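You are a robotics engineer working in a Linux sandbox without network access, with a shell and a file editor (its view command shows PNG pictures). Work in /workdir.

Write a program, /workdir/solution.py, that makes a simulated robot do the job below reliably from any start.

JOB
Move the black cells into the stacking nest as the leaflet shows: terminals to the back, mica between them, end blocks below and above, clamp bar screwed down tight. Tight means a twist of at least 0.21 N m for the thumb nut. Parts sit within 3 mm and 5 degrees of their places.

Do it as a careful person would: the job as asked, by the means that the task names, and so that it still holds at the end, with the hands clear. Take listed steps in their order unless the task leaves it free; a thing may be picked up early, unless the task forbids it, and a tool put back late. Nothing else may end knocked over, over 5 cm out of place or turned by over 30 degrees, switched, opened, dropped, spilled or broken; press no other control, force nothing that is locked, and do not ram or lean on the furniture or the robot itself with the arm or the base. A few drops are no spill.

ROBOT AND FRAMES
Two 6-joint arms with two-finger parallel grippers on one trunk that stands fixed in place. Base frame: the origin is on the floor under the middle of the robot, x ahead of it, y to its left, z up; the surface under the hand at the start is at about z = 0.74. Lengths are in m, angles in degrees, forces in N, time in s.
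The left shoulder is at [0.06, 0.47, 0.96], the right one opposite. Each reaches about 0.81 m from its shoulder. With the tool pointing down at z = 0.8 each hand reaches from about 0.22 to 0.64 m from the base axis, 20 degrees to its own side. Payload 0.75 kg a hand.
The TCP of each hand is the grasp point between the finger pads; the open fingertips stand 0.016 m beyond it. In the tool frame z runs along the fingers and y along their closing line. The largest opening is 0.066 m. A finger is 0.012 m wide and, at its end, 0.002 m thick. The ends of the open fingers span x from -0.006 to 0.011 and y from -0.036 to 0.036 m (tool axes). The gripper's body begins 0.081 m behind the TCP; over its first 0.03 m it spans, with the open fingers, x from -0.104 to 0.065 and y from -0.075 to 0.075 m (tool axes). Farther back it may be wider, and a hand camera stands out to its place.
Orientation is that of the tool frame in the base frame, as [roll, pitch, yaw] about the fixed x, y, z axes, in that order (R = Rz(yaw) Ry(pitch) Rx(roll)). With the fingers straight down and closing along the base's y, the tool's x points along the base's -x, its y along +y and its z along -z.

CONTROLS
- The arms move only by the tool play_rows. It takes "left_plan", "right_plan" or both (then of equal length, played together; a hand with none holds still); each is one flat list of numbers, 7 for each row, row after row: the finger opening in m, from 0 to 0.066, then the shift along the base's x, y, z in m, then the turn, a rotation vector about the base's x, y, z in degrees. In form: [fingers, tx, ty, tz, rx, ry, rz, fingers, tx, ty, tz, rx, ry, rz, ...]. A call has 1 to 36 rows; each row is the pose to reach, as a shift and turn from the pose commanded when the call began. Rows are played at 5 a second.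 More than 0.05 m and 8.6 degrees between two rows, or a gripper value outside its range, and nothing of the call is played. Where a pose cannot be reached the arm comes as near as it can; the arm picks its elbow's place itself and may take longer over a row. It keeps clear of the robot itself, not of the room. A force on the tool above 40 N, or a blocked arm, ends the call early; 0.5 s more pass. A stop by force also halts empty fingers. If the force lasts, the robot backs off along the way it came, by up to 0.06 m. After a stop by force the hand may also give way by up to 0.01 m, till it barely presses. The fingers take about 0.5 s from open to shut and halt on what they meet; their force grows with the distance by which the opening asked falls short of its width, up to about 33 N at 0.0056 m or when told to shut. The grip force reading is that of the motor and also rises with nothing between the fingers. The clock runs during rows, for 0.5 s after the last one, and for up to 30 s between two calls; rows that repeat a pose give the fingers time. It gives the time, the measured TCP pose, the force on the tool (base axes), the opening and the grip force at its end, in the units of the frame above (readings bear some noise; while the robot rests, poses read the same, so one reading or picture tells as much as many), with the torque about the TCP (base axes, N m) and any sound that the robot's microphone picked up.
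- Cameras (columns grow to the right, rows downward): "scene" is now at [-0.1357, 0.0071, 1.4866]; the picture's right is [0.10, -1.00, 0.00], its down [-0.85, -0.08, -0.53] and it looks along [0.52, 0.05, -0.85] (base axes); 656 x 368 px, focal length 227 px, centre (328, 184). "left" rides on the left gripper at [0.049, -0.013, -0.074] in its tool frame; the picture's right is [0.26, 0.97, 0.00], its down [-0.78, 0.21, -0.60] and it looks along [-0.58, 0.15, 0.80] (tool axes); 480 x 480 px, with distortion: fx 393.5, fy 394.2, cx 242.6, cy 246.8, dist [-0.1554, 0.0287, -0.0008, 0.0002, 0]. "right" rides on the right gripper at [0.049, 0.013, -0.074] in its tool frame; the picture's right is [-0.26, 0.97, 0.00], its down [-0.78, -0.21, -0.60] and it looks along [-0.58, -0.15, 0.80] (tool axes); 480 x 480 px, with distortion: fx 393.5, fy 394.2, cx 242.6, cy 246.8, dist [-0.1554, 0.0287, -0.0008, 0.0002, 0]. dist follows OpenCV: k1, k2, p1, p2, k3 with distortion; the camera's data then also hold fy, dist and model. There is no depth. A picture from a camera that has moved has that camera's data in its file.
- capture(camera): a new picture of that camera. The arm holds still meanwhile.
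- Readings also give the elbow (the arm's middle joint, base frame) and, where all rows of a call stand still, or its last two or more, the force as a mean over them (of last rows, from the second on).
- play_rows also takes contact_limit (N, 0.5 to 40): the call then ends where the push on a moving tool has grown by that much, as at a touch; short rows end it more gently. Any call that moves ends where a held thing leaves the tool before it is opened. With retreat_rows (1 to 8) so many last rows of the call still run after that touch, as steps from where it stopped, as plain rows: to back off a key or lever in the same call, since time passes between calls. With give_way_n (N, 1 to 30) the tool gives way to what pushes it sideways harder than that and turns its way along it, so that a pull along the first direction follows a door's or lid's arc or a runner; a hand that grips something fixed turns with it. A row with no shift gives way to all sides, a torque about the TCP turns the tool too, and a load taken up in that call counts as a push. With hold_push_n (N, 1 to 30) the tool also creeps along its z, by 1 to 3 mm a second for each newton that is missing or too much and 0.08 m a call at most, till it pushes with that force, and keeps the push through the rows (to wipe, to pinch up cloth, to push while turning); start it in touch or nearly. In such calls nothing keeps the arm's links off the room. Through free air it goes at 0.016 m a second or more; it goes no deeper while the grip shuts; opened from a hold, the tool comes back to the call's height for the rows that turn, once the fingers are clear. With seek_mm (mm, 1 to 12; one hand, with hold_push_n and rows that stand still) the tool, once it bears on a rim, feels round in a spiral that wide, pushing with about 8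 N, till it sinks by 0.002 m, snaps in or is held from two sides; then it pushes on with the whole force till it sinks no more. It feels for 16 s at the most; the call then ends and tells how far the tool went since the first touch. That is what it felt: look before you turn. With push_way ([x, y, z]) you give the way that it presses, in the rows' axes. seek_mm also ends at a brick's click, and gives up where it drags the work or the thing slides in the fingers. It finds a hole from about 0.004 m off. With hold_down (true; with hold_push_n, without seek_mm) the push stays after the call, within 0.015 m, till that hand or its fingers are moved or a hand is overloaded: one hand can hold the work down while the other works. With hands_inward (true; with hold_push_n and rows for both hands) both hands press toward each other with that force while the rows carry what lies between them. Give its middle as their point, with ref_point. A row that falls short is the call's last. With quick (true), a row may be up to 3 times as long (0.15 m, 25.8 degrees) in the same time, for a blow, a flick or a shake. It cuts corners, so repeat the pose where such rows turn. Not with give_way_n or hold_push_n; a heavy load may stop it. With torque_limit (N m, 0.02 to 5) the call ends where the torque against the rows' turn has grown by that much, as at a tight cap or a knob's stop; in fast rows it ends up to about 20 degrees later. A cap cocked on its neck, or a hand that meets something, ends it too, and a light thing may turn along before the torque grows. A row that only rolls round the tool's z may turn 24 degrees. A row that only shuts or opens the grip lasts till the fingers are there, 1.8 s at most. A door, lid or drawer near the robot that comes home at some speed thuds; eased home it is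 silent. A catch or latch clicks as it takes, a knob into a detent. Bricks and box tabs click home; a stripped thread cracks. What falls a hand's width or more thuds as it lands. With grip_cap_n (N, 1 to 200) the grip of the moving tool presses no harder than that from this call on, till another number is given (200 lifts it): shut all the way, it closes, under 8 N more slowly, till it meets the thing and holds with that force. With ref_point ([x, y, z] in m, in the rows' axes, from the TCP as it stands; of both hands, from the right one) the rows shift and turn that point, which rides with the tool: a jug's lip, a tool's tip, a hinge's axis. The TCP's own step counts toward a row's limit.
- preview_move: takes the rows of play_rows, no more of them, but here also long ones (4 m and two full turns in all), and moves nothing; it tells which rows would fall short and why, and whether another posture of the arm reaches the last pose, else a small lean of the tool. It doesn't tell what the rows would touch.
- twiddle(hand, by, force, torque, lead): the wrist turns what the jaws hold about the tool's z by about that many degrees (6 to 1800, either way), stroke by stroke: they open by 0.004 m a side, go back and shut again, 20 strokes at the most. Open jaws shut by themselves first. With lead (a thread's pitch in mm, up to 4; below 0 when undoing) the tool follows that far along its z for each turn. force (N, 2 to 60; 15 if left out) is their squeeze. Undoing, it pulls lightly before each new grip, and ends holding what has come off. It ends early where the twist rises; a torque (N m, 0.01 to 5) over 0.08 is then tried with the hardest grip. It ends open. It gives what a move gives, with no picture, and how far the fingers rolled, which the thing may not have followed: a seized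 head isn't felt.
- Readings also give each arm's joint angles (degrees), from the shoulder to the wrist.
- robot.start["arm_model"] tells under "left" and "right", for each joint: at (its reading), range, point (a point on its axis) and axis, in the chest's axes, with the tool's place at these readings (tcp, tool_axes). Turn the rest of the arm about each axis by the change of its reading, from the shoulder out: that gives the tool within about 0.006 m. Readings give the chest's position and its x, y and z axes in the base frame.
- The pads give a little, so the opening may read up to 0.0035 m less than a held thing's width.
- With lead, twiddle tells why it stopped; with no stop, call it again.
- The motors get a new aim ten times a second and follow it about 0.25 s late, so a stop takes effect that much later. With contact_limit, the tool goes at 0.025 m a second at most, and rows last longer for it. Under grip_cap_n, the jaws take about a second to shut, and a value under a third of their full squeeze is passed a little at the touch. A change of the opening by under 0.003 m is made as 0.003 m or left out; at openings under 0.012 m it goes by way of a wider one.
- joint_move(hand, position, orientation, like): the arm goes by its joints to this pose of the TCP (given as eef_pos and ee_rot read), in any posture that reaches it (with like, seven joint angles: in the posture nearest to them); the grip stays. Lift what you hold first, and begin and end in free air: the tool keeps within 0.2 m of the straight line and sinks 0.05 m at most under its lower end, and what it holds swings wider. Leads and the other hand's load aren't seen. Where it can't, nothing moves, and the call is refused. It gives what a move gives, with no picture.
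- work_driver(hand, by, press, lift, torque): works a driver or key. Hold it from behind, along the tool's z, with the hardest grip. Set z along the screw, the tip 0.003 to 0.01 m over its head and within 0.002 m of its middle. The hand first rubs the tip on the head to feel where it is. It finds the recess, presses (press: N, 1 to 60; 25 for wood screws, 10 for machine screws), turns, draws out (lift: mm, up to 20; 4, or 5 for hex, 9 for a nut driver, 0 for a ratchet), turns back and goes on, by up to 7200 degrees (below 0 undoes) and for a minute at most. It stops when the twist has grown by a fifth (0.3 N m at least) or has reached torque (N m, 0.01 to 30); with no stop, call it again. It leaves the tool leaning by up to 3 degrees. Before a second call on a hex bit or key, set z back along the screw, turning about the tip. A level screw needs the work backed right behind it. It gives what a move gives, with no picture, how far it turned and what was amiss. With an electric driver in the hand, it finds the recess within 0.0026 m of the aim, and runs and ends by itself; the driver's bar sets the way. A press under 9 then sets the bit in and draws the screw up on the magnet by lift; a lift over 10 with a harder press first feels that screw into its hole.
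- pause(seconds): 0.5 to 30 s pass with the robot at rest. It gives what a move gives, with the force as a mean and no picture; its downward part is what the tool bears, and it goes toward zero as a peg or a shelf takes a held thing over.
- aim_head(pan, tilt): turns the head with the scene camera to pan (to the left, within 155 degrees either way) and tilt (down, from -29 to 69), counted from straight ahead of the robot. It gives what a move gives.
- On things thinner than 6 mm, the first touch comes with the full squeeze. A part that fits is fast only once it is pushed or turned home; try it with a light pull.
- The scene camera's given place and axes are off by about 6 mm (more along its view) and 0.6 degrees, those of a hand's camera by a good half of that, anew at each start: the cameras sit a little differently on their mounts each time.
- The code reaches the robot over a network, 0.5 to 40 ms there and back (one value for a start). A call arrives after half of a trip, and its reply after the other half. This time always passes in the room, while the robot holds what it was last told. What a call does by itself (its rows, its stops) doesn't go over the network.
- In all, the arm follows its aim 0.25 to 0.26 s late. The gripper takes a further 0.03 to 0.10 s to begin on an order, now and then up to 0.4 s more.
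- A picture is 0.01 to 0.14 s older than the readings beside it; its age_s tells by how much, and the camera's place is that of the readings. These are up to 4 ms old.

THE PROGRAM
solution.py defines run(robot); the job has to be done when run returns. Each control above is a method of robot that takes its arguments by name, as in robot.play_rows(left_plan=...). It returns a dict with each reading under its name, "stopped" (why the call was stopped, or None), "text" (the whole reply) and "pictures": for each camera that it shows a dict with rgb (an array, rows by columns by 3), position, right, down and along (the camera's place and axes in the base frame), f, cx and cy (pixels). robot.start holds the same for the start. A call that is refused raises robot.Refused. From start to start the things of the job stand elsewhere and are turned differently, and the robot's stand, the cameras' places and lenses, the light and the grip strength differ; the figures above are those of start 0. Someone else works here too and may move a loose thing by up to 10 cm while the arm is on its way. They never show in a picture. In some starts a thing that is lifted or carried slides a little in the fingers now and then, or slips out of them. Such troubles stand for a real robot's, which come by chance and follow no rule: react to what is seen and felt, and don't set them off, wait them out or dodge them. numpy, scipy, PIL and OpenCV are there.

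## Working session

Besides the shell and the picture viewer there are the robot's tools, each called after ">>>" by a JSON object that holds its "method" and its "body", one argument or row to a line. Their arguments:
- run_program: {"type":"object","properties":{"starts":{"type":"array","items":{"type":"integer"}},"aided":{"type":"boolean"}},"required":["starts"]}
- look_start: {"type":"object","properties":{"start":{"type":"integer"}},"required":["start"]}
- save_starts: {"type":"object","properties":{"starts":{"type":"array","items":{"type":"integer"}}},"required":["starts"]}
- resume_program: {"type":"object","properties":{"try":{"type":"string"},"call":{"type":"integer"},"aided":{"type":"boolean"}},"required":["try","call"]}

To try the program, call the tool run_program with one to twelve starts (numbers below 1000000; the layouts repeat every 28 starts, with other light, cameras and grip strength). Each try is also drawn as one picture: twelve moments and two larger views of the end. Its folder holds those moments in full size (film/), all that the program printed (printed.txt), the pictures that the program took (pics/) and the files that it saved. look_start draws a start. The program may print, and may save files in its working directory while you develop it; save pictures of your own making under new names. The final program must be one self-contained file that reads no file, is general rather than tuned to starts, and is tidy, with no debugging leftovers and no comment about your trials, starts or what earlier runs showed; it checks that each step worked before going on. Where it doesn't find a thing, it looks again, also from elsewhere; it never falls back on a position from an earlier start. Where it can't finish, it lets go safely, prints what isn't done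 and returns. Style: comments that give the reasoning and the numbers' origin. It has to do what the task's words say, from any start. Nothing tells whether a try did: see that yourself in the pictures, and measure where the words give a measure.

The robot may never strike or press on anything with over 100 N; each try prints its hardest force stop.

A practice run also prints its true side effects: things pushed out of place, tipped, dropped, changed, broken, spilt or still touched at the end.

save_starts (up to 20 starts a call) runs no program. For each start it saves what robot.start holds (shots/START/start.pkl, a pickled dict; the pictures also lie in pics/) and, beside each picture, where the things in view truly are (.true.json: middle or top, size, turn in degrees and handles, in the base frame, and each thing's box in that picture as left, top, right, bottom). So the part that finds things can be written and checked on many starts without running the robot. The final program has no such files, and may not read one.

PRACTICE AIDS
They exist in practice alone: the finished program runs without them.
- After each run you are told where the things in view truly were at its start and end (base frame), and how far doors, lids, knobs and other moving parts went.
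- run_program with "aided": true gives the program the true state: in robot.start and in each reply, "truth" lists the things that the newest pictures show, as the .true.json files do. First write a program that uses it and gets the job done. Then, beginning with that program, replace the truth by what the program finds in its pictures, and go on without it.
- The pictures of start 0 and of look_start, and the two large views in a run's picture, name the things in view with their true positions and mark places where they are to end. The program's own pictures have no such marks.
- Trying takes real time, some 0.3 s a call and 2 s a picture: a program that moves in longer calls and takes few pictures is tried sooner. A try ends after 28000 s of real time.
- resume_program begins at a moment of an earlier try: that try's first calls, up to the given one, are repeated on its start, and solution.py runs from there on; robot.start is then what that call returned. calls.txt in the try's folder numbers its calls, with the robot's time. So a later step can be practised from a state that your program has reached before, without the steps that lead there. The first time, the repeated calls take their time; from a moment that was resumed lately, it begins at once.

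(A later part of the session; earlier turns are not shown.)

```bash
cd /workdir && cat src/c_shapes.py src/d_reach.py
```

```text
# ---------------------------------------------------------------------------
# Shapes, in mm, as measured in close pictures. The bench frame has its origin
# on the bench under the nest's middle, x to the back and y to the left. A part
# has its origin in its middle, x across it (a cell's terminals at +x), y along.
# ---------------------------------------------------------------------------
BENCH_Z = 0.74
NEST_FLOOR = 22 * MM
GUIDE_TOP = 151 * MM
STUD_Y, STUD_TOP = 97 * MM, 171 * MM
RAILS = (-160, -260, -335, -435)
POCKETS = [(x, y) for y in (207, 380) for x in (-97, -7, 83)]
SIZE = {kind: np.array(size) * MM for kind, size in {
    "block": (52, 148, 12), "cell": (52, 148, 14), "mica": (52, 148, 3), "bar": (24, 220, 12),
    "nut": (30, 30, 18)}.items()}
STACK = ["block"] + ["cell", "mica"] * 5 + ["cell", "block"]


def fixture_solids():
    """Nest, feed plate with its pockets, and rails."""
    solids = [box((-69, 69), (-121, 123), (0, 8.6), "grey"), box((-152, 129), (123, 462), (0, 8.6), "grey"),
              box((-55, 55), (-117, 117), (8.6, 22.2), "metal")]
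    for sx, sy in itertools.product((-1, 1), repeat=2):
        # A corner guide: two liners that leave 54 x 150 mm and flare at the top, a post and its gusset.
        side = [(x, y, z) for y in (63.4, 79.5) for x, z in ((27, 22), (32.2, 22), (32.2, 150.7), (30, 150.7), (27, 144))]
        end = [(x, y, z) for x in (16.4, 26.5) for y, z in ((74.7, 22), (79.8, 22), (79.8, 150.7), (77.6, 150.7), (74.7, 144))]
        post = list(itertools.product((32.2, 38.3), (63.5, 79.2), (22, 147.2)))
        gusset = [(x, y, z) for y in (69, 74) for x, z in ((38.3, 22), (53.8, 22), (38.3, 85))]
        solids += [Solid(np.array(points) * (sx, sy, 1) * MM, stuff)
                   for points, stuff in ((side, "black"), (end, "black"), (post, "orange"), (gusset, "orange"))]
    for y in (-96.9, 96.9):
        solids += [cylinder(0, y, 8.5, (22, 144.3), "metal"), cylinder(0, y, 3.7, (144.3, 171), "metal")]
    for (x, y), s in itertools.product(POCKETS, (-1, 1)):
        solids += [box((x - 21.8, x + 21.2), (y + s * 52.8, y + s * 79.5), (8.6, 16), "orange"),
                   box((x - 21.8, x + 21.2), (y + s * 75.9, y + s * 79.5), (16, 20), "orange")]
    return solids + [box((-169.5, 144.5), (y - 4.5, y + 4.5), (0, 10), "metal") for y in RAILS]


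FIXTURE = fixture_solids()
BENCH = [box((-200, 180), (-480, 480), (-30, 0), "green", False)]
SOLIDS = {
    "cell": [box((-26, 26), (-74, 74), (-7, 7), "black"), box((-18.4, 8.3), (-35.3, 35.3), (6, 7.1), "white"),
             box((17, 27), (30, 54), (-7, 7.1), "red"), box((17, 27), (-54, -30), (-7, 7.1), "white"),
             box((-26.2, -25), (-72, 72), (-5.5, 5.5), "grey")],
    "mica": [box((-26, 26), (-74, 74), (-1.5, 1.5), "tan")],
    "block": [box((-26, 26), (-74, 74), (-6, 6), "metal")],
    "bar": [box((-12, 12), (-110, 110), (-6, 6), "orange")]
           + [cylinder(0, y, 4.6, (5, 6.05), "black", sides=12) for y in (-96.9, 96.9)],
    "nut": [cylinder(0, 0, 15, (-9, 9), "black")],
}


def finger_solids(opening):
    """The fingers in the tool's frame. They taper to their ends; farther up they only hide the view."""
    half, solids = opening / 2 / MM, []
    for s in (-1, 1):
        end = [(x, y, 15.7) for x in (-1, 9) for y in (0, 1.5)]
        middle = [(-14.9, 3.6, -25), (-14.9, 19, -25), (17, 5, -25), (17, 19.6, -25)]
        solids += [Solid([(x * MM, s * (half + y) * MM, z * MM) for x, y, z in end + middle], "finger"),
                   box((-30, 30), (s * (half - 2), s * (half + 30)), (-62, -20), "unknown", False)]
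    return solids


# ---------------------------------------------------------------------------
# Reach and room. An arm's six angles are: swing of the shoulder, slope of the
# upper arm from the vertical, bend of the elbow, and the wrist's roll, pitch and
# roll. Lengths and ranges are those of robot.start["arm_model"].
# ---------------------------------------------------------------------------
UPPER_ARM, FOREARM, HAND = 0.3059, 0.3, 0.1997
LOWEST = np.array([-150, -60, 11, -172, 15, -172])      # the controller straightens the elbow to 10 degrees only
HIGHEST = np.array([150, 80, 150, 172, 123, 172])


def turns(axis, degrees):
    """Rotation matrices about one axis for an array of angles."""
    return Rotation.from_rotvec(np.radians(np.reshape(degrees, (-1, 1))) * np.eye(3)["xyz".index(axis)]).as_matrix()


def poses(p, R):
    T = np.tile(np.eye(4), (len(R), 1, 1))
    T[:, :3, :3], T[:, :3, 3] = R, p
    return T


def forward(shoulder, q):
    """For rows of angles: poses of the tool, of the link before its roll, and of the forearm at the wrist."""
    q = np.atleast_2d(q)
    swing = turns("z", q[:, 0])
    fore = swing @ turns("y", q[:, 1] + q[:, 2])
    wrist = shoulder + UPPER_ARM * (swing @ turns("y", q[:, 1]))[:, :, 2] + FOREARM * fore[:, :, 2]
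    fore = fore @ turns("z", q[:, 3])
    link = fore @ turns("y", q[:, 4])
    tcp = wrist + HAND * link[:, :, 2]
    return poses(tcp, link @ turns("z", q[:, 5])), poses(tcp, link), poses(wrist, fore)


def backward(shoulder, T, straightest=0.0):
    """Rows of angles for tool poses, elbow up. Where the elbow would be straighter than asked, the tool falls short."""
    T = np.reshape(T, (-1, 4, 4))
    w = T[:, :3, 3] - HAND * T[:, :3, 2] - shoulder
    bend = np.arccos(np.clip(((w ** 2).sum(1) - UPPER_ARM ** 2 - FOREARM ** 2) / (2 * UPPER_ARM * FOREARM), -1, 1))
    bend = np.maximum(bend, np.radians(straightest))
    slope = (np.arctan2(np.hypot(w[:, 0], w[:, 1]), w[:, 2])
             - np.arctan2(FOREARM * np.sin(bend), UPPER_ARM + FOREARM * np.cos(bend)))
    q = np.degrees([np.arctan2(w[:, 1], w[:, 0]), slope, bend])
    M = (turns("z", q[0]) @ turns("y", q[1] + q[2])).transpose(0, 2, 1) @ T[:, :3, :3]
    wrist = [np.arctan2(M[:, 1, 2], M[:, 0, 2]), np.arccos(np.clip(M[:, 2, 2], -1, 1)), np.arctan2(M[:, 2, 1], -M[:, 2, 0])]
    return np.vstack([q, np.degrees(wrist)]).T


class Boxes:
    """Boxes for the check of room: their poses and half sizes."""

    def __init__(self, T=(), half=()):
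        self.T, self.half = np.reshape(T, (-1, 4, 4)), np.reshape(half, (-1, 3))

    @classmethod
    def of(cls, *ranges):
        """From ranges of x, y and z in mm."""
        ranges = np.array(ranges, float) * MM
        return cls([pose(r.mean(1)) for r in ranges], abs(ranges[:, :, 1] - ranges[:, :, 0]) / 2)

    def at(self, T):
        return Boxes(T @ self.T, self.half)

    def __add__(self, other):
        return Boxes(np.concatenate([self.T, other.T]), np.concatenate([self.half, other.half]))


def gaps(T, moving, fixed, far=0.03):
    """The least distance, up to far, between boxes carried to each pose T and fixed ones; below 0 they overlap."""
    A = (np.reshape(T, (-1, 1, 4, 4)) @ moving.T)
    least = np.full(len(A), far)
    if not len(fixed.T):
        return least
    span_a = (abs(A[..., :3, :3]) @ moving.half[:, :, None])[..., 0]
    span_b = (abs(fixed.T[:, :3, :3]) @ fixed.half[:, :, None])[..., 0]
    near = np.ones(A.shape[:2] + (len(fixed.T),), bool)
    for k in range(3):
        near &= abs(A[:, :, None, k, 3] - fixed.T[:, k, 3]) < span_a[:, :, None, k] + span_b[:, k] + far
    n, i, j = np.nonzero(near)
    # Two boxes are apart along one of 15 axes: their own, and those across an edge of each.
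    back = A[n, i, :3, :3].transpose(0, 2, 1)
    R, t = back @ fixed.T[j, :3, :3], back @ (fixed.T[j, :3, 3:] - A[n, i, :3, 3:])
    theirs = R.transpose(0, 2, 1)
    across = np.cross(np.eye(3)[:, None], theirs[:, None]).reshape(-1, 9, 3)
    axes = np.concatenate([np.broadcast_to(np.eye(3), R.shape), theirs, across], 1)
    apart = (abs(axes @ t) - abs(axes) @ moving.half[i, :, None] - abs(axes @ R) @ fixed.half[j, :, None])[..., 0]
    length = np.linalg.norm(axes, axis=2)
    np.minimum.at(least, n, np.where(length > 1e-3, apart / (length + 1e-9), -1).max(1, initial=-1))
    return least


def hand_boxes(side, opening):
    """The hand in its tool frame, as the other hand's camera measured it.

    The last 6 mm of the fingers are left out: they are meant to come close to things."""
    half = opening / 2 / MM
    steps = (((-5, 11), (1, 6), (0, 10)), ((-10, 14), (2, 12), (-12, 0)), ((-16, 18), (3, 20), (-27, -12)),
             ((-27, 27), (5, 26), (-50, -27)), ((-19, 19), (5, 26), (-72, -50)))
    fingers = [(x, (s * (half + y[0]), s * (half + y[1])), z) for x, y, z in steps for s in (-1, 1)]
    body = Boxes.of(*fingers, ((-19, 19), (-75, 75), (-97, -72)), ((-37, 14), (-15, 15), (-135, -72)),
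                    ((19, 50), (-side * 20, -side * 6), (-90, -78)))
    housing = Boxes.of(((-24, 45), (-23, 23), (-13, 13))).at(shift(-85 * MM, 0, -113 * MM) @ turn("y", 25))
    camera = Boxes.of(((-8, 8), (-side * 26, -side * 3), (-8, 8))).at(shift(54 * MM, 0, -80 * MM) @ turn("y", -36))
    return body + housing + camera


def fixture_boxes():
    """What stands fixed on the bench. The last box keeps the hands off the leaflet behind the nest."""
    ranges = [((-600, 600), (-900, 900), (-50, 0)), ((-69, 69), (-121, 123), (0, 9)),
              ((-152, 129), (123, 462), (0, 9)), ((-55, 55), (-117, 117), (0, 22))]
    for sx, sy in itertools.product((-1, 1), repeat=2):
        ranges += [((sx * 27, sx * 38.5), (sy * 63.4, sy * 80), (22, 151)), ((sx * 16.4, sx * 27), (sy * 74.7, sy * 80), (22, 151)),
                   ((sx * 38, sx * 52), (sy * 69, sy * 74), (22, 70))]
    for y in (-97, 97):
        ranges += [((-8, 8), (y - 8.5, y + 8.5), (22, 145)), ((-4, 4), (y - 4, y + 4), (145, 171))]
    ranges += [((-119, 105), (y + s * 53, y + s * 80), (0, 18)) for y in (207, 380) for s in (-1, 1)]
    ranges += [((-170, 145), (y - 4.5, y + 4.5), (0, 10)) for y in RAILS]
    return Boxes.of(*ranges, ((215, 500), (-90, 300), (0, 260)))


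FIXTURE_BOXES = fixture_boxes()
LINK_BOXES = Boxes.of(((-34, 13), (-15, 15), (-168, -132)), ((-34, 2), (-25, 25), (-168, -132)),
                      ((-20, 13), (-25, 25), (-215, -168)))
FOREARM_BOXES = Boxes.of(((-19, 19), (-24, 24), (-300, 15)))
TIP = np.array([4, 0, 15.7]) * MM       # between the fingers' ends, in the tool's frame
```

```bash
cd /workdir && cat src/e_arm.py src/f_bench.py
```

```text
# ---------------------------------------------------------------------------
# An arm: where it truly is, and how to bring it somewhere in spite of friction.
# ---------------------------------------------------------------------------
class Trouble(Exception):
    """A step didn't work out."""


class Arm:
    # The true angles (degrees) and the shoulder's place (m) differ from the readings by a part
    # that lasts through a start and one that changes with posture and load: their spreads.
    LASTING = np.r_[1.0, 1.5, 2.0, 3.0, 3.0, 4.0, np.full(3, 8 * MM)]
    CHANGING = np.r_[0.15, 0.3, 0.4, 0.7, 0.7, 0.7, np.full(3, 1 * MM)]
    STILL = np.array([0.04, 0.12, 0.2, 0.15, 0.2, 0.15])    # a joint this near to its goal is left alone

    def __init__(self, robot, name):
        self.robot, self.name = robot, name
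        self.side = 1 if name == "left" else -1
        self.shoulder = np.array([0.06, 0.47 * self.side, 0.96])
        self.error = np.zeros(18)
        self.doubt = np.diag(np.r_[self.LASTING, self.CHANGING] ** 2)
        # Friction and weight keep each joint off its aim: by lag[0] when it has
        # turned backward, by lag[1] when forward. Each free move corrects these.
        self.lag = np.array([[0.15, 2.0, 0.8, 0.2, 0.3, 0.3], [-0.15, 0.7, -0.1, -0.3, -0.2, -0.3]])
        self.note(robot.start)
        self.aim, self.aim_known = self.q.copy(), False
        self.q_looked = self.q
        self.asked = self.opening
        self.told_mount = inv(self.read) @ Picture(robot.start["pictures"][name]).T
        self.mount = self.told_mount
        self.held, self.parked = None, False

    def note(self, reply):
        self.reply = reply
        self.read = pose(reply[self.name + "_eef_pos"],
                         Rotation.from_euler("xyz", reply[self.name + "_ee_rot"], degrees=True).as_matrix())
        self.q = backward(self.shoulder, self.read)[0]
        self.opening = reply[self.name + "_opening"]

    def links(self, q, error=None):
        error = self.error[:9] + self.error[9:] if error is None else error
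        return forward(self.shoulder + error[6:], q + error[:6])

    @property
    def tool(self):
        """The tool's true pose, as well as it is known."""
        return self.links(self.q)[0][0]

    def angles(self, T, straightest=0.0):
        """The readings at which the tool truly is at these poses."""
        error = self.error[:9] + self.error[9:]
        return backward(self.shoulder + error[6:], T, straightest) - error[:6]

    def expect(self):
        """The covariance of the tool's true pose before a new picture, and its slopes by the errors."""
        kept = 0.985 * np.exp(-np.linalg.norm(self.q - self.q_looked) / 100)
        keep = np.r_[np.ones(9), np.full(9, kept)]
        self.error, self.q_looked = self.error * keep, self.q
        self.doubt = self.doubt * np.outer(keep, keep) + np.diag(np.r_[np.zeros(9), (1 - kept ** 2) * self.CHANGING ** 2])
        error, here = self.error[:9] + self.error[9:], self.tool
        slopes = np.array([between(here, self.links(self.q, error + 1e-3 * d)[0][0]) / 1e-3 for d in np.eye(9)]).T
        slopes = np.c_[slopes, slopes]
        return slopes @ self.doubt @ slopes.T, slopes

    def learn(self, view, slopes):
        """Correct the errors by the tool's pose as a picture gave it (a Kalman step)."""
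        gain = self.doubt @ slopes.T @ np.linalg.inv(view.doubt)
        for _ in range(2):
            self.error = self.error + gain @ between(self.tool, view.tool)
        self.doubt = self.doubt - gain @ (view.doubt - view.doubt_left) @ gain.T

    def play(self, aims, openings, **options):
        """Play rows of aimed angles. Returns why the robot stopped, or None."""
        for first in range(0, len(aims), 36):
            start = forward(self.shoulder, self.aim)[0][0]
            rows = [np.r_[opening, between(start, T) / spread(1000, 1)] for T, opening
                    in zip(forward(self.shoulder, aims[first:first + 36])[0], openings[first:first + 36])]
            self.note(self.robot.play_rows(**{self.name + "_plan": np.ravel(rows).tolist()}, **options))
            self.aim, self.asked, self.parked = aims[first:first + 36][-1], openings[first:first + 36][-1], False
            if self.reply["stopped"]:
                return self.reply["stopped"]
        return None

    def follow(self, path, opening=None, pace=1.0, free=True, **options):
        """Go through these rows of angles, easing in and out. free: nothing is expected to hold the tool back."""
        path = np.vstack([self.q, np.clip(path, LOWEST, HIGHEST)])
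        tools = forward(self.shoulder, path)[0]
        steps = np.array([between(a, b) for a, b in zip(tools, tools[1:])])
        # 25 mm and 6 degrees a row leave room, under the robot's limits, for the jumps that overcome friction.
        cost = np.maximum(np.linalg.norm(steps[:, :3], axis=1) / (25 * MM), np.degrees(np.linalg.norm(steps[:, 3:], axis=1)) / 6)
        done = np.r_[0, np.cumsum(cost / pace + 1e-6)]
        count = int(np.ceil(done[-1] + min(2, done[-1])))
        speed = np.minimum(np.minimum(np.arange(count) + 1, count - np.arange(count)), 3)
        goals = np.array([np.interp(np.cumsum(speed) / speed.sum() * done[-1], done, joint) for joint in path.T]).T
        aims, aim, at, way = [], self.aim, self.q, np.full(6, -1)
        for goal in goals:
            moves = (abs(goal - at) > self.STILL) | ((way >= 0) & ((goal > at) == way))
            way = np.where(moves, goal > at, way)
            aim, at = np.where(moves, goal - self.lag[way, np.arange(6)], aim), np.where(moves, goal, at)
            aims.append(aim)
        aims = np.maximum(aims + aims[-1:], LOWEST - 1)
        stopped = self.play(aims, [self.asked if opening is None else opening] * len(aims), **options)
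        moved = np.flatnonzero(way >= 0)
        if stopped:
            self.aim, self.aim_known = self.q - np.where(way >= 0, self.lag[way, np.arange(6)], self.lag.mean(0)), False
        elif free:
            self.lag[way[moved], moved] += 0.7 * np.clip((self.q - self.aim)[moved] - self.lag[way[moved], moved], -1, 1)
        LOG.append(dict(arm=self.name, goal=goals[-1], aim=self.aim, q=self.q, way=way, start=path[0], free=free, stopped=stopped, t=self.reply['t'], held=self.held and self.held.kind, force=self.reply[self.name+'_contact_force']))  # DEV
        return stopped

    def line(self, goal, start=None, straightest=0.0):
        """Rows of angles along the straight way to a true pose."""
        start = self.tool if start is None else start
        step = between(start, goal)
        count = int(np.abs(step / spread(8, 3)).max()) + 1
        return self.angles([nudged(start, step * (i + 1) / count) for i in range(count)], straightest)

    def move(self, goal, **options):
        return self.follow(self.line(goal), **options)

    def settle(self, goal, within, tries=4, **options):
        """Move until the tool is within these bounds of a true pose. Returns whether it is."""
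        for _ in range(tries):
            if (abs(between(self.tool, goal)) < within).all():
                return True
            if self.move(goal, **options):
                return False
        return (abs(between(self.tool, goal)) < within).all()

    def fingers(self, opening, rows=2, **options):
        return self.play(np.array([self.aim] * rows), [opening] * rows, **options)

    def fix_aim(self):
        """After a stop the robot doesn't tell its aim; a move by joints to the spot sets it anew."""
        if not self.aim_known:
            T = forward(self.shoulder, self.aim)[0][0]
            self.note(self.robot.joint_move(hand=self.name, position=T[:3, 3].tolist(), like=self.reply[self.name + "_joint angles"],
                                            orientation=Rotation.from_matrix(T[:3, :3]).as_euler("xyz", degrees=True).tolist()))
            self.aim_known = True


# ---------------------------------------------------------------------------
# The bench with what is known to lie on it.
# ---------------------------------------------------------------------------
class Part:
    def __init__(self, kind, T, sd):
        self.kind, self.size = kind, SIZE[kind]
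        self.T, self.sd = T, sd         # in the base frame; while it is held, in the tool's
        self.placed = False

    @property
    def boxes(self):
        return Boxes(np.eye(4), self.size / 2)


class Bench:
    def __init__(self, robot):
        self.robot = robot
        self.arms = [Arm(robot, "left"), Arm(robot, "right")]
        self.T, self.parts = None, []

    def lying(self):
        return [part for part in self.parts if all(part is not arm.held for arm in self.arms)]

    def obstacles(self, *without):
        return sum((part.boxes.at(part.T) for part in self.lying() if part not in without), FIXTURE_BOXES.at(self.T))

    def room(self, arm, q, obstacles, opening, far=0.03):
        """The least distance of the arm from the obstacles, for rows of angles."""
        boxes = (hand_boxes(arm.side, opening), LINK_BOXES, FOREARM_BOXES)
        return np.min([gaps(T, moving, obstacles, far) for T, moving in zip(arm.links(q), boxes)], 0)

    def look(self, arm, focus=None, calibrate=False):
        """Take a picture with the arm's camera and correct the poses of the tool and of the parts in view.

        The part in focus is searched for more widely. Returns the view."""
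        picture = Picture(self.robot.capture(camera=arm.name)["pictures"][arm.name])
        arm.read = picture.T @ inv(arm.told_mount)
        arm.q = backward(arm.shoulder, arm.read)[0]
        doubt, slopes = arm.expect()
        fingers = Thing(finger_solids(arm.opening), np.eye(4), spread(3, 0.2) if calibrate else None, True)
        things = {part: Thing(SOLIDS[part.kind], part.T, part.sd, part is arm.held)
                  for part in self.lying() + [arm.held] * (arm.held is not None)}
        view = View(picture, [Thing(BENCH + FIXTURE, self.T), fingers, *things.values()], arm.tool, arm.mount, doubt)
        if np.degrees(np.sqrt(doubt.diagonal()[3:].max())) > 1.5:
            view.search(70, (-8, -4, 0, 4, 8), width=5)
        view.search(21, (-2, 0, 2))
        if calibrate:
            view.search(33, thing=fingers)
        if focus:
            view.search(36, (-6, -3, 0, 3, 6), things[focus])
        view.fit((14, 9, 6, 4, 3))
        arm.learn(view, slopes)
        if calibrate:
            arm.mount = inv(fingers.T) @ arm.mount
        for part, thing in things.items():
            if part is focus or part is arm.held or (thing.seen > 20 and thing.matched > 0.6 * thing.seen):
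                part.T, part.sd = thing.T, np.maximum(thing.sd_left, spread(1, 0.7))
        view.of = things
        debug_view(self, arm, view, focus)  # DEV
        return view

    def travel(self, arm, goal, opening=None):
        """Go to a true pose: straight up as far as needed, across by the joints, straight down."""
        obstacles, start = self.obstacles(), arm.tool
        wide = max(arm.opening, opening or 0)

        def room(q):
            held = gaps(arm.links(q)[0], arm.held.boxes.at(arm.held.T), obstacles) if arm.held else 1.0
            return np.minimum(self.room(arm, q, obstacles, wide), held)

        ends = room(np.vstack([arm.q, arm.angles(goal)]))
        for height in min(start[2, 3], goal[2, 3]) + np.arange(0, 0.36, 0.02):
            a, b = (raised(T, max(0, height - T[2, 3])) for T in (start, goal))
            up = arm.line(a, start, 14)
            down = np.vstack([arm.line(b, goal, 14)[::-1], arm.angles(goal)])
            count = int(abs(down[0] - up[-1]).max() / 1.5) + 2
            across = np.linspace(up[-1], down[0], count)
            # Near its ends the way may be as tight as the ends are; farther off it needs 20 mm.
            tcp = arm.links(across)[0][:, :3, 3]
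            need = np.minimum(20 * MM, np.minimum(ends[0] + 0.5 * np.linalg.norm(tcp - start[:3, 3], axis=1),
                                                  ends[1] + 0.5 * np.linalg.norm(tcp - goal[:3, 3], axis=1)))
            if ((room(across) >= need - MM).all() and room(up).min() >= min(ends[0], 4 * MM) - 2 * MM
                    and room(down).min() >= min(ends[1], 4 * MM) - 2 * MM):
                stopped = arm.follow(np.vstack([up, across, down]), opening)
                if stopped:
                    raise Trouble(f"the {arm.name} arm was stopped on its way: {stopped}")
                return
        raise Trouble(f"no free way for the {arm.name} arm")

    def park(self, arm):
        """Fold the arm at its own side, out of the other's way and of the head camera's view."""
        if not arm.parked:
            self.travel(arm, arm.links(np.array([5 * arm.side, -5, 105, 0, 80, 0]))[0][0])
            arm.fix_aim()
            arm.parked = True
```

```bash
cd /workdir && cat debug.py exlib.py ex6.py build.sh dev.py t2.py
```

```text
# ---- development aids (not part of the final program) ----
import pickle, time, os
np.set_printoptions(linewidth=200, suppress=True, precision=1)
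LOG, SHOTS = [], []
KIND = {'black cell': 'cell', 'mica strip': 'mica', 'end block': 'block', 'clamp bar': 'bar', 'thumb nut': 'nut'}
def truthpose(t):
    T = pose(t['centre']) @ turn('z', t['yaw'] + 90)
    if t['name'] == 'black cell': T = T @ shift(x=-0.002)
    if t['name'] == 'mica strip': T[2, 3] += 0.0005
    return T
def overlay(v, sc=1.0, gamma=0.7):
    im = (255 * (np.clip(v.picture.rgb[:, :, ::-1], 0, 255) / 255) ** gamma).astype(np.uint8)
    im = cv2.resize(im, None, fx=sc, fy=sc, interpolation=cv2.INTER_CUBIC)
    m = v.outlines(step=5.0)
    if len(m['uv']):
        tg, sure = v.find_edges(m, 3); ok = (np.linalg.norm(tg - m['uv'], axis=1) < 1.5) & (sure > 0.3)
        for p, o in zip((m['uv'] + .5) * sc - .5, ok): cv2.circle(im, (int(p[0] * 16), int(p[1] * 16)), 14, (255, 0, 0) if o else (255, 0, 255), -1, cv2.LINE_AA, 4)
    return np.ascontiguousarray(im[::-1, ::-1]) if v.picture.size[0] == v.picture.size[1] else im
def u(step): return step / spread(1, 1)
def debug_view(bench, arm, view, focus):
    n = len(SHOTS); SHOTS.append(dict(arm=arm.name, q=arm.q, tool=view.tool, expected=view.expected, left=view.doubt_left, held=arm.held and arm.held.kind, read=arm.read))
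    f = view.of.get(focus or arm.held); fx = view.things[0]
    print(f"  look{n} t={arm.reply['t']} {arm.name} fix {fx.matched}/{fx.seen} d={u(between(view.expected, view.tool))}", *([f"| {f.matched}/{f.seen} d={u(between(f.expected, f.T))}"] if f else []))
    im = overlay(view); cv2.putText(im, str(n), (5, 25), 0, 0.8, (0, 0, 255), 2)
    cv2.imwrite(f'v{n:03d}.jpg', im, [cv2.IMWRITE_JPEG_QUALITY, 88])
def dump():
    pickle.dump((LOG, SHOTS), open('log.pkl', 'wb'))


DOWN=np.array([[0,1,0],[1,0,0],[0,0,-1.]])
def grip(flip,lean,along,depth,tilt=0,skew=0):
    R=(turn('z',skew)@turn('y',tilt)@turn('z',flip)@turn('x',-lean))[:3,:3]@DOWN
    return pose(np.array([0,along*MM*np.cos(np.radians(flip)),depth*MM])-R@TIP,R)
def setup(robot):
    B=Bench(robot); TT=robot.start['truth']; TT=TT['things'] if isinstance(TT,dict) else TT
    c=np.array([t['centre'] for t in TT if t['name']=='black cell']).mean(0)
    B.T=shift(round(c[0]+0.007,2),round(c[1]-0.2935,2),0.74)
    B.parts=[Part(KIND[t['name']],truthpose(t),spread([2,2,1],[1,1,2])) for t in TT]
    return B
def nearest(B,kind,x,y): return min((p for p in B.parts if p.kind==kind),key=lambda p:np.hypot(*(apply(inv(B.T),p.T[:3,3])[:2]-np.array([x,y])*MM)))
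def rel(B,T): return u(between(np.eye(4),inv(B.T)@T))
def take(B,arm,part,G,shut=0.0,**kw):
    wide=min(0.066,part.size[0]+0.014)
    B.travel(arm,raised(part.T@G,0.03),wide); B.look(arm,part)
    arm.settle(raised(part.T@G,0.022),spread([1.5,1.5,5],1)); B.look(arm,part)
    ok=arm.settle(part.T@G,spread([2.5,2.5,2],1.5),3); print('at grip',ok,u(between(part.T@G,arm.tool)))
    arm.fingers(shut,3,**kw); print('opening',arm.opening,arm.reply[arm.name+'_grip_force'])
    part.T=inv(arm.tool)@part.T; arm.held=part; part.sd=spread([3,3,3],[3,5,3]); T0=part.T
    print(arm.move(raised(arm.tool,0.04),pace=0.5)); B.look(arm,part); print('in hand',u(between(G,inv(part.T))),arm.opening)
def insert(B,arm,z,goal=np.eye(4)):
    part=arm.held; h=part.size[2]/2
    at=lambda z: B.T@shift(z=z)@goal@inv(part.T)
    B.travel(arm,at(GUIDE_TOP+h+0.015))
    for i in range(4):
        part.sd=spread(1.5,[1,3,1]); B.look(arm,part); e=rel(B,arm.tool@part.T); print('over nest',e)
        if i and np.abs(e[[0,1,5]]*[1,1,1.3]).max()<1: break
        arm.settle(at(GUIDE_TOP+h+0.006),spread([.7,.7,3],[.7,.7,.4]))
    for zz in np.linspace(GUIDE_TOP+h-0.02,z,3):
        print(arm.move(at(zz),pace=0.4,free=False),arm.reply[arm.name+'_contact_force'])
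        part.sd=spread(1.5,[1,3,1]); B.look(arm,part); print('in nest',round(zz*1000),rel(B,arm.tool@part.T),'room',B.room(arm,arm.q,B.obstacles(),0.052)*1000,'bend',arm.q[2])
def letgo(B,arm,T):
    part=arm.held; arm.fingers(min(0.066,part.size[0]+0.01),3); print(arm.reply['text'].split('\n')[-1]); arm.held=None; part.T=T; part.sd=spread(1,1)
    B.look(arm,part); print('rests',rel(B,part.T))
    arm.move(raised(arm.tool,max(0.03,B.T[2,3]+0.19-arm.tool[2,3])),free=False)
def say(arm,tag=''):
    r=arm.reply; print(tag,r['t'],r['stopped'],'F',r[arm.name+'_contact_force'],'T',r[arm.name+'_torque'],'op',arm.opening)
def run(robot):
  try:
    B=setup(robot); L,R=B.arms
    B.park(R); B.park(L)
    arm=L
    B.travel(arm,B.T@shift(-0.05,0.06*arm.side,0.22)@grip(0 if arm.side>0 else 180,0,0,0)); B.look(arm,calibrate=True); B.look(arm,calibrate=True); print(u(between(arm.told_mount,arm.mount)))
    part=nearest(B,'bar',0,0)
    take(B,L,part,grip(0,10,0,-1.5))
    at=lambda z: B.T@shift(z=z)@inv(part.T)
    B.travel(arm,at(0.19))
    for i in range(5):
        part.sd=spread(1,1); B.look(arm,part); e=rel(B,arm.tool@part.T); print('over studs',e)
        if i and np.abs(e[[0,1,5]]*[1,1,1.7]).max()<0.6: break
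        arm.settle(at(0.182),spread([.4,.4,3],[.7,.7,.2]))
    for z in(0.174,0.166,0.152):
        arm.move(at(z),pace=0.3,free=False); say(arm)
        part.sd=spread(1,[1,3,1]); B.look(arm,part); print('lowered',z,rel(B,arm.tool@part.T))
    letgo(B,L,B.T@shift(z=0.1505))
    part=nearest(B,'nut',-158,51); part.T=pose(part.T[:3,3])
    take(B,L,part,grip(0,0,0,-3))
    at=lambda z: B.T@shift(y=STUD_Y,z=z)@pose(R=(inv(B.T)@R0)[:3,:3])@shift(*-part.T[:3,3])
    R0=grip(0,0,0,0)
    B.travel(arm,at(0.20))
    for i in range(5):
        part.sd=spread(1,1); B.look(arm,part); e=rel(B,arm.tool@part.T); print('over stud',e)
        if i and np.abs(e[:2]-[0,97]).max()<0.6: break
        arm.settle(at(0.186),spread([.4,.4,3],[.7,.7,1]))
    for z in(0.179,0.175,0.171):
        arm.move(at(z),pace=0.3,free=False); say(arm); print(rel(B,arm.tool@part.T))
    B.look(arm,part); print(rel(B,arm.tool@part.T))
    for i in range(5):
        arm.note(robot.twiddle(hand='left',by=720,force=15,torque=0.3,lead=1.25)); print(arm.reply['text'].split('chest axes')[1][-400:], [k for k in arm.reply if 'left' not in k and 'right' not in k]); print(arm.reply['text'][:400]); say(arm); print(rel(B,arm.tool@part.T))
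        r=robot.capture(camera='left'); print([t for t in r['truth'] if t['name'] in('thumb nut','clamp bar')])
  finally: dump()
#!/bin/bash
cd /workdir; cat src/[a-z]_*.py debug.py "$@" > solution.py; python3 -m py_compile solution.py
import pickle,json,sys,time
exec(open('/workdir/src/a_head.py').read())
exec(open('/workdir/src/b_vision.py').read());exec(open('/workdir/src/c_shapes.py').read());exec(open('/workdir/src/d_reach.py').read())
from mont import mont
def toolpose(r,h): return pose(r[h+'_eef_pos'],Rotation.from_euler('xyz',r[h+'_ee_rot'],degrees=True).as_matrix())
def mount0(h):
    s=-1 if h=='left' else 1
    M=np.array([[-0.256*s,0.967,0],[0,0,0],[-0.577,-0.153*s,0.802]]); M[1]=np.cross(M[2],M[0]); u,_,vt=np.linalg.svd(M.T)
    return pose([0.0486,0.013*s,-0.074],u@vt)
def overlay(v,sc=1.5,gamma=0.7):
    im=(255*(np.clip(v.picture.rgb[:,:,::-1],0,255)/255)**gamma).astype(np.uint8)
    im=cv2.resize(im,None,fx=sc,fy=sc,interpolation=cv2.INTER_CUBIC)
    m=v.outlines(step=3.0)
    if len(m['uv']):
        tg,sure=v.find_edges(m,3); ok=(np.linalg.norm(tg-m['uv'],axis=1)<1.5)&(sure>0.3)
        for p,o in zip((m['uv']+.5)*sc-.5,ok): cv2.circle(im,(int(p[0]*16),int(p[1]*16)),12,(255,0,0) if o else (255,0,255),-1,cv2.LINE_AA,4)
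    return np.ascontiguousarray(im[::-1,::-1]) if v.picture.size[0]==v.picture.size[1] else im
from dev import *
L=pickle.load(open('runs/005_start13/log.pkl','rb'))
def fs(opening):
    half=opening/2/MM;S=[]
    for s in(-1,1):
        end=[(x,y,15.7) for x in(-1,9) for y in(0,1.5)]
        mid=[(-14.9,3.6,-25),(-14.9,19,-25),(17,5,-25),(17,19.6,-25)]
        up=[(-21,5,-42),(-21,25,-42),(21,7,-42),(21,26,-42)]
        top=[(-20,8,-52),(-20,26,-52),(20,9,-52),(20,26,-52)]
        f=lambda pts:[(x*MM,s*(half+y)*MM,z*MM) for x,y,z in pts]
        S+=[Solid(f(end+mid),'finger'),Solid(f(mid+up+top),'finger'),box((-19,19),(s*(half+7),s*(half+26)),(-72,-50),'finger')]
    return S
m=mount0('left');ims=[]
for i in range(0,6):
    l=L[i];pic=Picture(l['pic']);op=l['r']['left_opening']
    if i==0:
        f=Thing(finger_solids(op),np.eye(4),spread(3,.2),True)
        v=View(pic,[Thing([box((-2000,2000),(-2000,2000),(500,600),'light')],np.eye(4),None,True),f],np.eye(4),m,np.eye(6)*1e-8)
        v.search(33,thing=f);v.fit((12,8,5,3,3));m=inv(f.T)@m;print(f.matched,f.seen)
    v=View(pic,[Thing([box((-2000,2000),(-2000,2000),(500,600),'light')],np.eye(4),None,True),Thing(fs(op),np.eye(4),None,True)],np.eye(4),m,np.eye(6)*1e-8)
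    ims.append(overlay(v,1.1,0.55))
mont(ims,'tmp/a.png',3)
```

```bash
cd /workdir && cat pl1.py mont.py; ls runs runs/009_start16 runs/009_start16/pics | head -80; cat runs/009_start16/printed.txt | cut -c1-260 | head -120
```

```text
from dev import *
np.set_printoptions(linewidth=200,suppress=True,precision=1)
DOWN=np.array([[0,1,0],[1,0,0],[0,0,-1.]])
def grips(flips,leans,alongs,tilts,skews,depth):
    P=np.array(list(itertools.product(flips,leans,alongs,tilts,skews)),float)
    R=turns('z',P[:,4])@turns('y',P[:,3])@turns('z',P[:,0])@turns('x',-P[:,1])@DOWN
    tip=np.c_[0*P[:,2],P[:,2]*MM*np.cos(np.radians(P[:,0])),0*P[:,2]+depth]
    return P,poses(tip-R@TIP,R)
for nest,side in(((0.53,0),1),((0.48,0.05),-1),((0.53,0.1),1),((0.48,.1),1),((0.48,.15),1)):
  sh=np.array([0.06,0.47*side,0.96]); B=shift(*nest,0.74); obs=FIXTURE_BOXES.at(B); hb=hand_boxes(side,0.06)
  print(nest,side)
  for alongs in((-18,0,18),(-30,),(-40,),(-50,)):
   for tilt,skew in((0,0),(5,0),(8,0),(5,8)):
    P,G=grips([0 if side>0 else 180],range(0,51,2),alongs,[-tilt],[skew*side],-0.003)
    zs=np.arange(165,27,-4)*MM   # part centre
    T=np.array([B@shift(z=z)@G for z in zs]); q=backward(sh,T); _,link,fore=forward(sh,q)
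    g=np.min([gaps(T,hb,obs),gaps(link,LINK_BOXES,obs),gaps(fore,FOREARM_BOXES,obs)],0).reshape(len(zs),-1); e=q[:,2].reshape(len(zs),-1)
    ok=np.cumprod((g>0.003)&(e>17),0); n=ok.sum(0)
    gm=np.where(ok,g,1).min(0); em=np.where(ok,e,99).min(0)
    i=np.argmax(n+np.minimum(gm*30,0.3)+np.minimum(em,30)/100)
    print('   ',alongs,tilt,skew,'lowest',None if n[i]==0 else round(zs[n[i]-1]*1000),P[i],round(gm[i]*1000,1),round(em[i],1))
import sys,cv2,numpy as np,os
def mont(files,out,cols=3,scale=1.0,rot=False):
    ims=[]
    for f in files:
        im=cv2.imread(f) if isinstance(f,str) else f.copy()
        if rot: im=np.ascontiguousarray(im[::-1,::-1])
        if scale!=1: im=cv2.resize(im,None,fx=scale,fy=scale,interpolation=cv2.INTER_CUBIC if scale>1 else cv2.INTER_AREA)
        if isinstance(f,str): cv2.putText(im,os.path.basename(f)[:-4],(5,20),0,0.6,(0,0,255),2)
        ims.append(im)
    H=max(i.shape[0] for i in ims);W=max(i.shape[1] for i in ims)
    ims=[cv2.copyMakeBorder(i,0,H-i.shape[0],0,W-i.shape[1],0) for i in ims]
    while len(ims)%cols: ims.append(np.zeros_like(ims[0]))
    cv2.imwrite(out,np.vstack([np.hstack(ims[i:i+cols]) for i in range(0,len(ims),cols)]))
if __name__=='__main__':
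    out,cols,scale,rot=sys.argv[1],int(sys.argv[2]),float(sys.argv[3]),int(sys.argv[4])
    mont(sys.argv[5:],out,cols,scale,rot)
runs:
002_start1
004_start0
005_start13
006_start0
007_start13
008_start16
009_start16

runs/009_start16:
calls.txt
film
film.png
log.pkl
pics
printed.txt
solution.py
v000.jpg
v001.jpg
v002.jpg
v003.jpg
v004.jpg
v005.jpg
v006.jpg
v007.jpg
v008.jpg
v009.jpg
v010.jpg
v011.jpg
v012.jpg
v013.jpg
v014.jpg
v015.jpg
v016.jpg
v017.jpg
v018.jpg
v019.jpg
v020.jpg
v021.jpg

runs/009_start16/pics:
000_left.json
000_left.png
000_right.json
000_right.png
000_scene.json
000_scene.png
008_left.json
008_left.png
009_left.json
009_left.png
012_left.json
012_left.png
014_left.json
014_left.png
019_left.json
019_left.png
022_left.json
022_left.png
027_left.json
027_left.png
033_left.json
033_left.png
039_left.json
039_left.png
042_left.json
042_left.png
045_left.json
045_left.png
047_left.json
047_left.png
049_left.json
049_left.png
052_left.json
052_left.png
056_left.json
056_left.png
058_left.json
058_left.png
063_left.json
  look0 t=15.3 left fix 684/740 d=[ 1.5  6.4 -1.7  0.6  3.7  2.2]
  look1 t=15.3 left fix 677/742 d=[ 1.   1.1  1.5  0.  -0.1  0.1]
[-1.2 -1.2  1.9 -0.  -0.   0. ]
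  look2 t=19.1 left fix 250/285 d=[ 2.7 -0.8  1.4  0.1  0.  -0.1] | 93/105 d=[ 0.  -0.2 -0.   0.   0.1 -0.2]
  look3 t=20.6 left fix 232/279 d=[-0.  -0.4  0.1 -0.   0.1  0. ] | 92/104 d=[ 0.1 -0.1  0.  -0.  -0.   0. ]
at grip True [-2.5 -0.5 -0.6 -0.2  0.3 -0.2]
opening 0.0237 20.1
None
  look4 t=25.5 left fix 56/120 d=[-0.1 -0.  -0.1  0.   0.   0.1] | 79/79 d=[ 0.1 -2.2  0.8 -0.1 -0.   0. ]
in hand [-0.1 -0.4  0.  -0.3  0.4 -0.3] 0.0237
  look5 t=29.4 left fix 95/99 d=[-0.3 -0.2  0.5 -0.1  0.1  0. ] | 78/78 d=[ 0. -0.  0. -0. -0. -0.]
over studs [ -2.2  -2.  187.8  -0.3   0.2  -0.6]
  look6 t=33.6 left fix 98/106 d=[-0.4 -0.2 -0.3 -0.   0.  -0. ] | 76/76 d=[-0.  0. -0. -0. -0. -0.]
over studs [ -0.1   0.7 181.9   0.    0.1  -0. ]
  look7 t=37.8 left fix 95/100 d=[ 0.1 -0.  -0.  -0.  -0.  -0. ] | 69/70 d=[ 0. -0.  0.  0.  0.  0.]
over studs [  1.3  -0.6 184.1  -0.4  -0.4  -0.3]
  look8 t=42.0 left fix 98/101 d=[ 0.1 -0.1 -0.  -0.  -0.   0. ] | 76/76 d=[-0.  0. -0. -0. -0. -0.]
over studs [ -0.    0.8 178.4  -0.1  -0.    0. ]
  look9 t=44.3 left fix 99/103 d=[ 0.  -0.   0.1  0.  -0.   0. ] | 74/74 d=[ 0. -0.  0.  0.  0.  0.]
over studs [  0.4   0.  181.6  -0.2  -0.   -0.1]
 46.0 None F [-0.1, -0.1, -0.6] T [0.11, 0.07, 0.0] op 0.0237
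  look10 t=46.0 left fix 99/101 d=[ 0.1  0.1  0.1  0.   0.  -0. ] | 70/73 d=[-0.  0. -0. -0. -0. -0.]
lowered 0.174 [  0.8   0.1 176.5  -0.3  -0.3  -0.1]
 47.8 None F [0.4, 0.6, 0.4] T [0.06, 0.11, -0.03] op 0.0237
  look11 t=47.8 left fix 100/104 d=[-0.2 -0.1  0.  -0.   0.1  0. ] | 74/75 d=[-0.  0. -0. -0. -0. -0.]
lowered 0.166 [  1.3  -0.1 169.4  -0.4  -0.3   0.2]
 50.0 None F [-0.6, 0.4, 0.2] T [0.07, 0.11, 0.05] op 0.0237
  look12 t=50.0 left fix 100/145 d=[-0.  -0.1 -0.1  0.  -0.1 -0.1] | 74/75 d=[ 0.  0. -0. -0. -0. -0.]
lowered 0.152 [  0.7   0.6 154.4  -0.1  -0.2  -0.2]
head pan, tilt: [17.6, 64.0]
  look13 t=51.8 left fix 239/248 d=[-0.1  0.2  0.2  0.  -0.   0.1] | 90/92 d=[ 0.7  0.   0.3 -0.1  0.  -0.2]
rests [  0.7   0.  150.8  -0.1   0.   -0.2]
  look14 t=57.1 left fix 21/51 d=[ 1.   0.6 -0.6  0.2 -0.1  0. ] | 44/70 d=[ 0.4  0.2  0.2 -0.   0.  -0.1]
  look15 t=58.4 left fix 14/49 d=[ 0.1 -0.1 -0.  -0.   0.   0.1] | 45/71 d=[-0.1 -0.1  0.1 -0.  -0.1  0. ]
at grip True [ 1.4 -1.8  1.2 -0.3 -0.   0. ]
opening 0.029 20.1
None
  look16 t=63.1 left fix 37/46 d=[-0.2  0.2 -0.1  0.  -0.  -0.1] | 25/48 d=[ 0.5  1.3  0.3  0.5 -0.9 -0.1]
in hand [-0.  -2.4  1.2  0.7 -0.5 -0.1] 0.029
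  look17 t=67.2 left fix 317/364 d=[-1.  -0.2  1.1 -0.2  0.1 -0.1] | 31/44 d=[ 0.1  0.1  0.   0.  -0.1  0. ]
over stud [ -0.6  98.  199.7  -1.1   0.7   0. ]
  look18 t=71.7 left fix 312/360 d=[ 0.   0.  -0.2 -0.   0.   0. ] | 31/46 d=[-0.1 -0.   0.1  0.1 -0.1  0. ]
over stud [  1.5  96.1 187.5  -1.4   0.3   0. ]
  look19 t=75.9 left fix 320/363 d=[-0.1  0.2 -0.1  0.  -0.   0. ] | 31/46 d=[-0.1  0.   0.1  0.2 -0.2  0. ]
over stud [  1.4  96.5 187.3  -1.4   0.6   0. ]
  look20 t=79.2 left fix 328/373 d=[ 0.1  0.1  0.1 -0.  -0.   0. ] | 28/46 d=[ 0.   0.  -0.   0.1 -0.1  0. ]
over stud [  0.5  97.1 185.2  -1.2   1.    0.1]
 80.8 None F [0.2, -1.0, 1.3] T [0.07, 0.13, -0.03] op 0.029
[ -0.6  97.1 178.3  -0.9   1.2   0.2]
 81.7 None F [0.8, -0.2, 1.4] T [0.07, 0.09, 0.02] op 0.029
[ -0.4  97.6 176.2  -0.9   1.2   0.2]
 82.8 None F [-2.0, 0.8, 13.4] T [0.2, 0.19, 0.02] op 0.029
[ -0.4  97.7 174.4  -1.    1.1   0.2]
  look21 t=82.8 left fix 327/373 d=[-0.4 -0.   0.1 -0.   0.  -0. ] | 26/44 d=[ 0.1 -0.   0.1  0.1 -0.1  0. ]
[ -0.4  97.8 174.8  -1.3   1.1   0. ]
: [[1.0, 0.0, 0.0], [0.0, 1.0, 0.0], [0.0, 0.0, 1.0]]
head pan, tilt: [17.6, 64.0]
fingers rolled: 508.0
strokes: 5
stopped: the grip shut on nothing ['stopped', 'text', 't', 'chest position', 'chest axes', 'head pan, tilt', 'fingers rolled', 'strokes', 'truth', 'pictures']
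t: 159.8
left_eef_pos: [0.4307, 0.1885, 0.9385]
left_ee_rot: [179.1, 3.4, 159.8]
left_contact_force: [0.8, -0.3, 1.9]
left_mean force: [0.9, -0.65, 1.22]
left_torque: [0.13, 0.07, 0.05]
left_opening: 0.0
left_grip_force: 15.2
left_joint angles: [38.0, 21.6, 0.0, 83.6, -1.9, 71.9, 18.4]
left_elbow: [0.1908, 0.3681, 1.2169]
right_eef_pos: [0.3251, -0.4944, 1.0181]
right_ee_rot: [-179.9, 1.5, 175.3]

 159.8 the grip shut on nothing F [0.8, -0.3, 1.9] T [0.13, 0.07, 0.05] op 0.0
[ -4.1  97.9 184.3  -1.7   0.2  72.4]
[{'name': 'clamp bar', 'centre': [0.431, 0.101, 0.891], 'size': [0.22, 0.024, 0.012], 'yaw': -90.0, 'tilt': 0, 'foot_top_z': [0.885, 0.897]}, {'name': 'thumb nut', 'centre': [0.43, 0.197, 0.912], 'size': [0.03, 0.03, 0.018], 'yaw': -116.0, 'tilt': 0, 'foot_top
: [[1.0, 0.0, 0.0], [0.0, 1.0, 0.0], [0.0, 0.0, 1.0]]
head pan, tilt: [17.6, 64.0]
fingers rolled: 0.0
strokes: 0
stopped: the jaws are shut, and hold nothing ['stopped', 'text', 't', 'chest position', 'chest axes', 'head pan, tilt', 'fingers rolled', 'strokes', 'truth', 'pictures']
t: 161.9
left_eef_pos: [0.4306, 0.1885, 0.9382]
left_ee_rot: [179.1, 3.3, 159.8]
left_contact_force: [0.4, -1.1, 0.7]
left_mean force: [0.59, -0.69, 1.02]
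left_torque: [0.11, 0.05, -0.01]
left_opening: 0.0
left_grip_force: 15.3
left_joint angles: [38.0, 21.6, 0.0, 83.7, -1.9, 71.8, 18.4]
left_elbow: [0.1908, 0.3681, 1.2169]
right_eef_pos: [0.3251, -0.4944, 1.0181]
right_ee_rot: [-179.9, 1.5, 175.3
 161.9 the jaws are shut, and hold nothing F [0.4, -1.1, 0.7] T [0.11, 0.05, -0.01] op 0.0
[ -4.2  97.9 184.   -1.6   0.3  72.4]
[{'name': 'clamp bar', 'centre': [0.431, 0.101, 0.891], 'size': [0.22, 0.024, 0.012], 'yaw': -90.0, 'tilt': 0, 'foot_top_z': [0.885, 0.897]}, {'name': 'thumb nut', 'centre': [0.43, 0.197, 0.912], 'size': [0.03, 0.03, 0.018], 'yaw': -116.0, 'tilt': 0, 'foot_top
: [[1.0, 0.0, 0.0], [0.0, 1.0, 0.0], [0.0, 0.0, 1.0]]
head pan, tilt: [17.6, 64.0]
fingers rolled: 0.0
strokes: 0
stopped: the jaws are shut, and hold nothing ['stopped', 'text', 't', 'chest position', 'chest axes', 'head pan, tilt', 'fingers rolled', 'strokes', 'truth', 'pictures']
t: 164.0
left_eef_pos: [0.4305, 0.1886, 0.938]
left_ee_rot: [179.1, 3.3, 159.8]
left_contact_force: [0.6, -1.0, 0.3]
left_mean force: [0.67, -0.46, 0.92]
left_torque: [0.08, 0.04, 0.02]
left_opening: 0.0
left_grip_force: 15.3
left_joint angles: [38.0, 21.6, 0.0, 83.7, -1.9, 71.8, 18.4]
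left_elbow: [0.1908, 0.3681, 1.2169]
right_eef_pos: [0.3251, -0.4944, 1.0181]
right_ee_rot: [-179.9, 1.5, 175.3]

 164.0 the jaws are shut, and hold nothing F [0.6, -1.0, 0.3] T [0.08, 0.04, 0.02] op 0.0
[ -4.3  98.  183.8  -1.6   0.3  72.4]
[{'name': 'clamp bar', 'centre': [0.431, 0.101, 0.891], 'size': [0.22, 0.024, 0.012], 'yaw': -90.0, 'tilt': 0, 'foot_top_z': [0.885, 0.897]}, {'name': 'thumb nut', 'centre': [0.43, 0.197, 0.912], 'size': [0.03, 0.03, 0.018], 'yaw': -116.0, 'tilt': 0, 'foot_top
: [[1.0, 0.0, 0.0], [0.0, 1.0, 0.0], [0.0, 0.0, 1.0]]
head pan, tilt: [17.6, 64.0]
fingers rolled: 0.0
```

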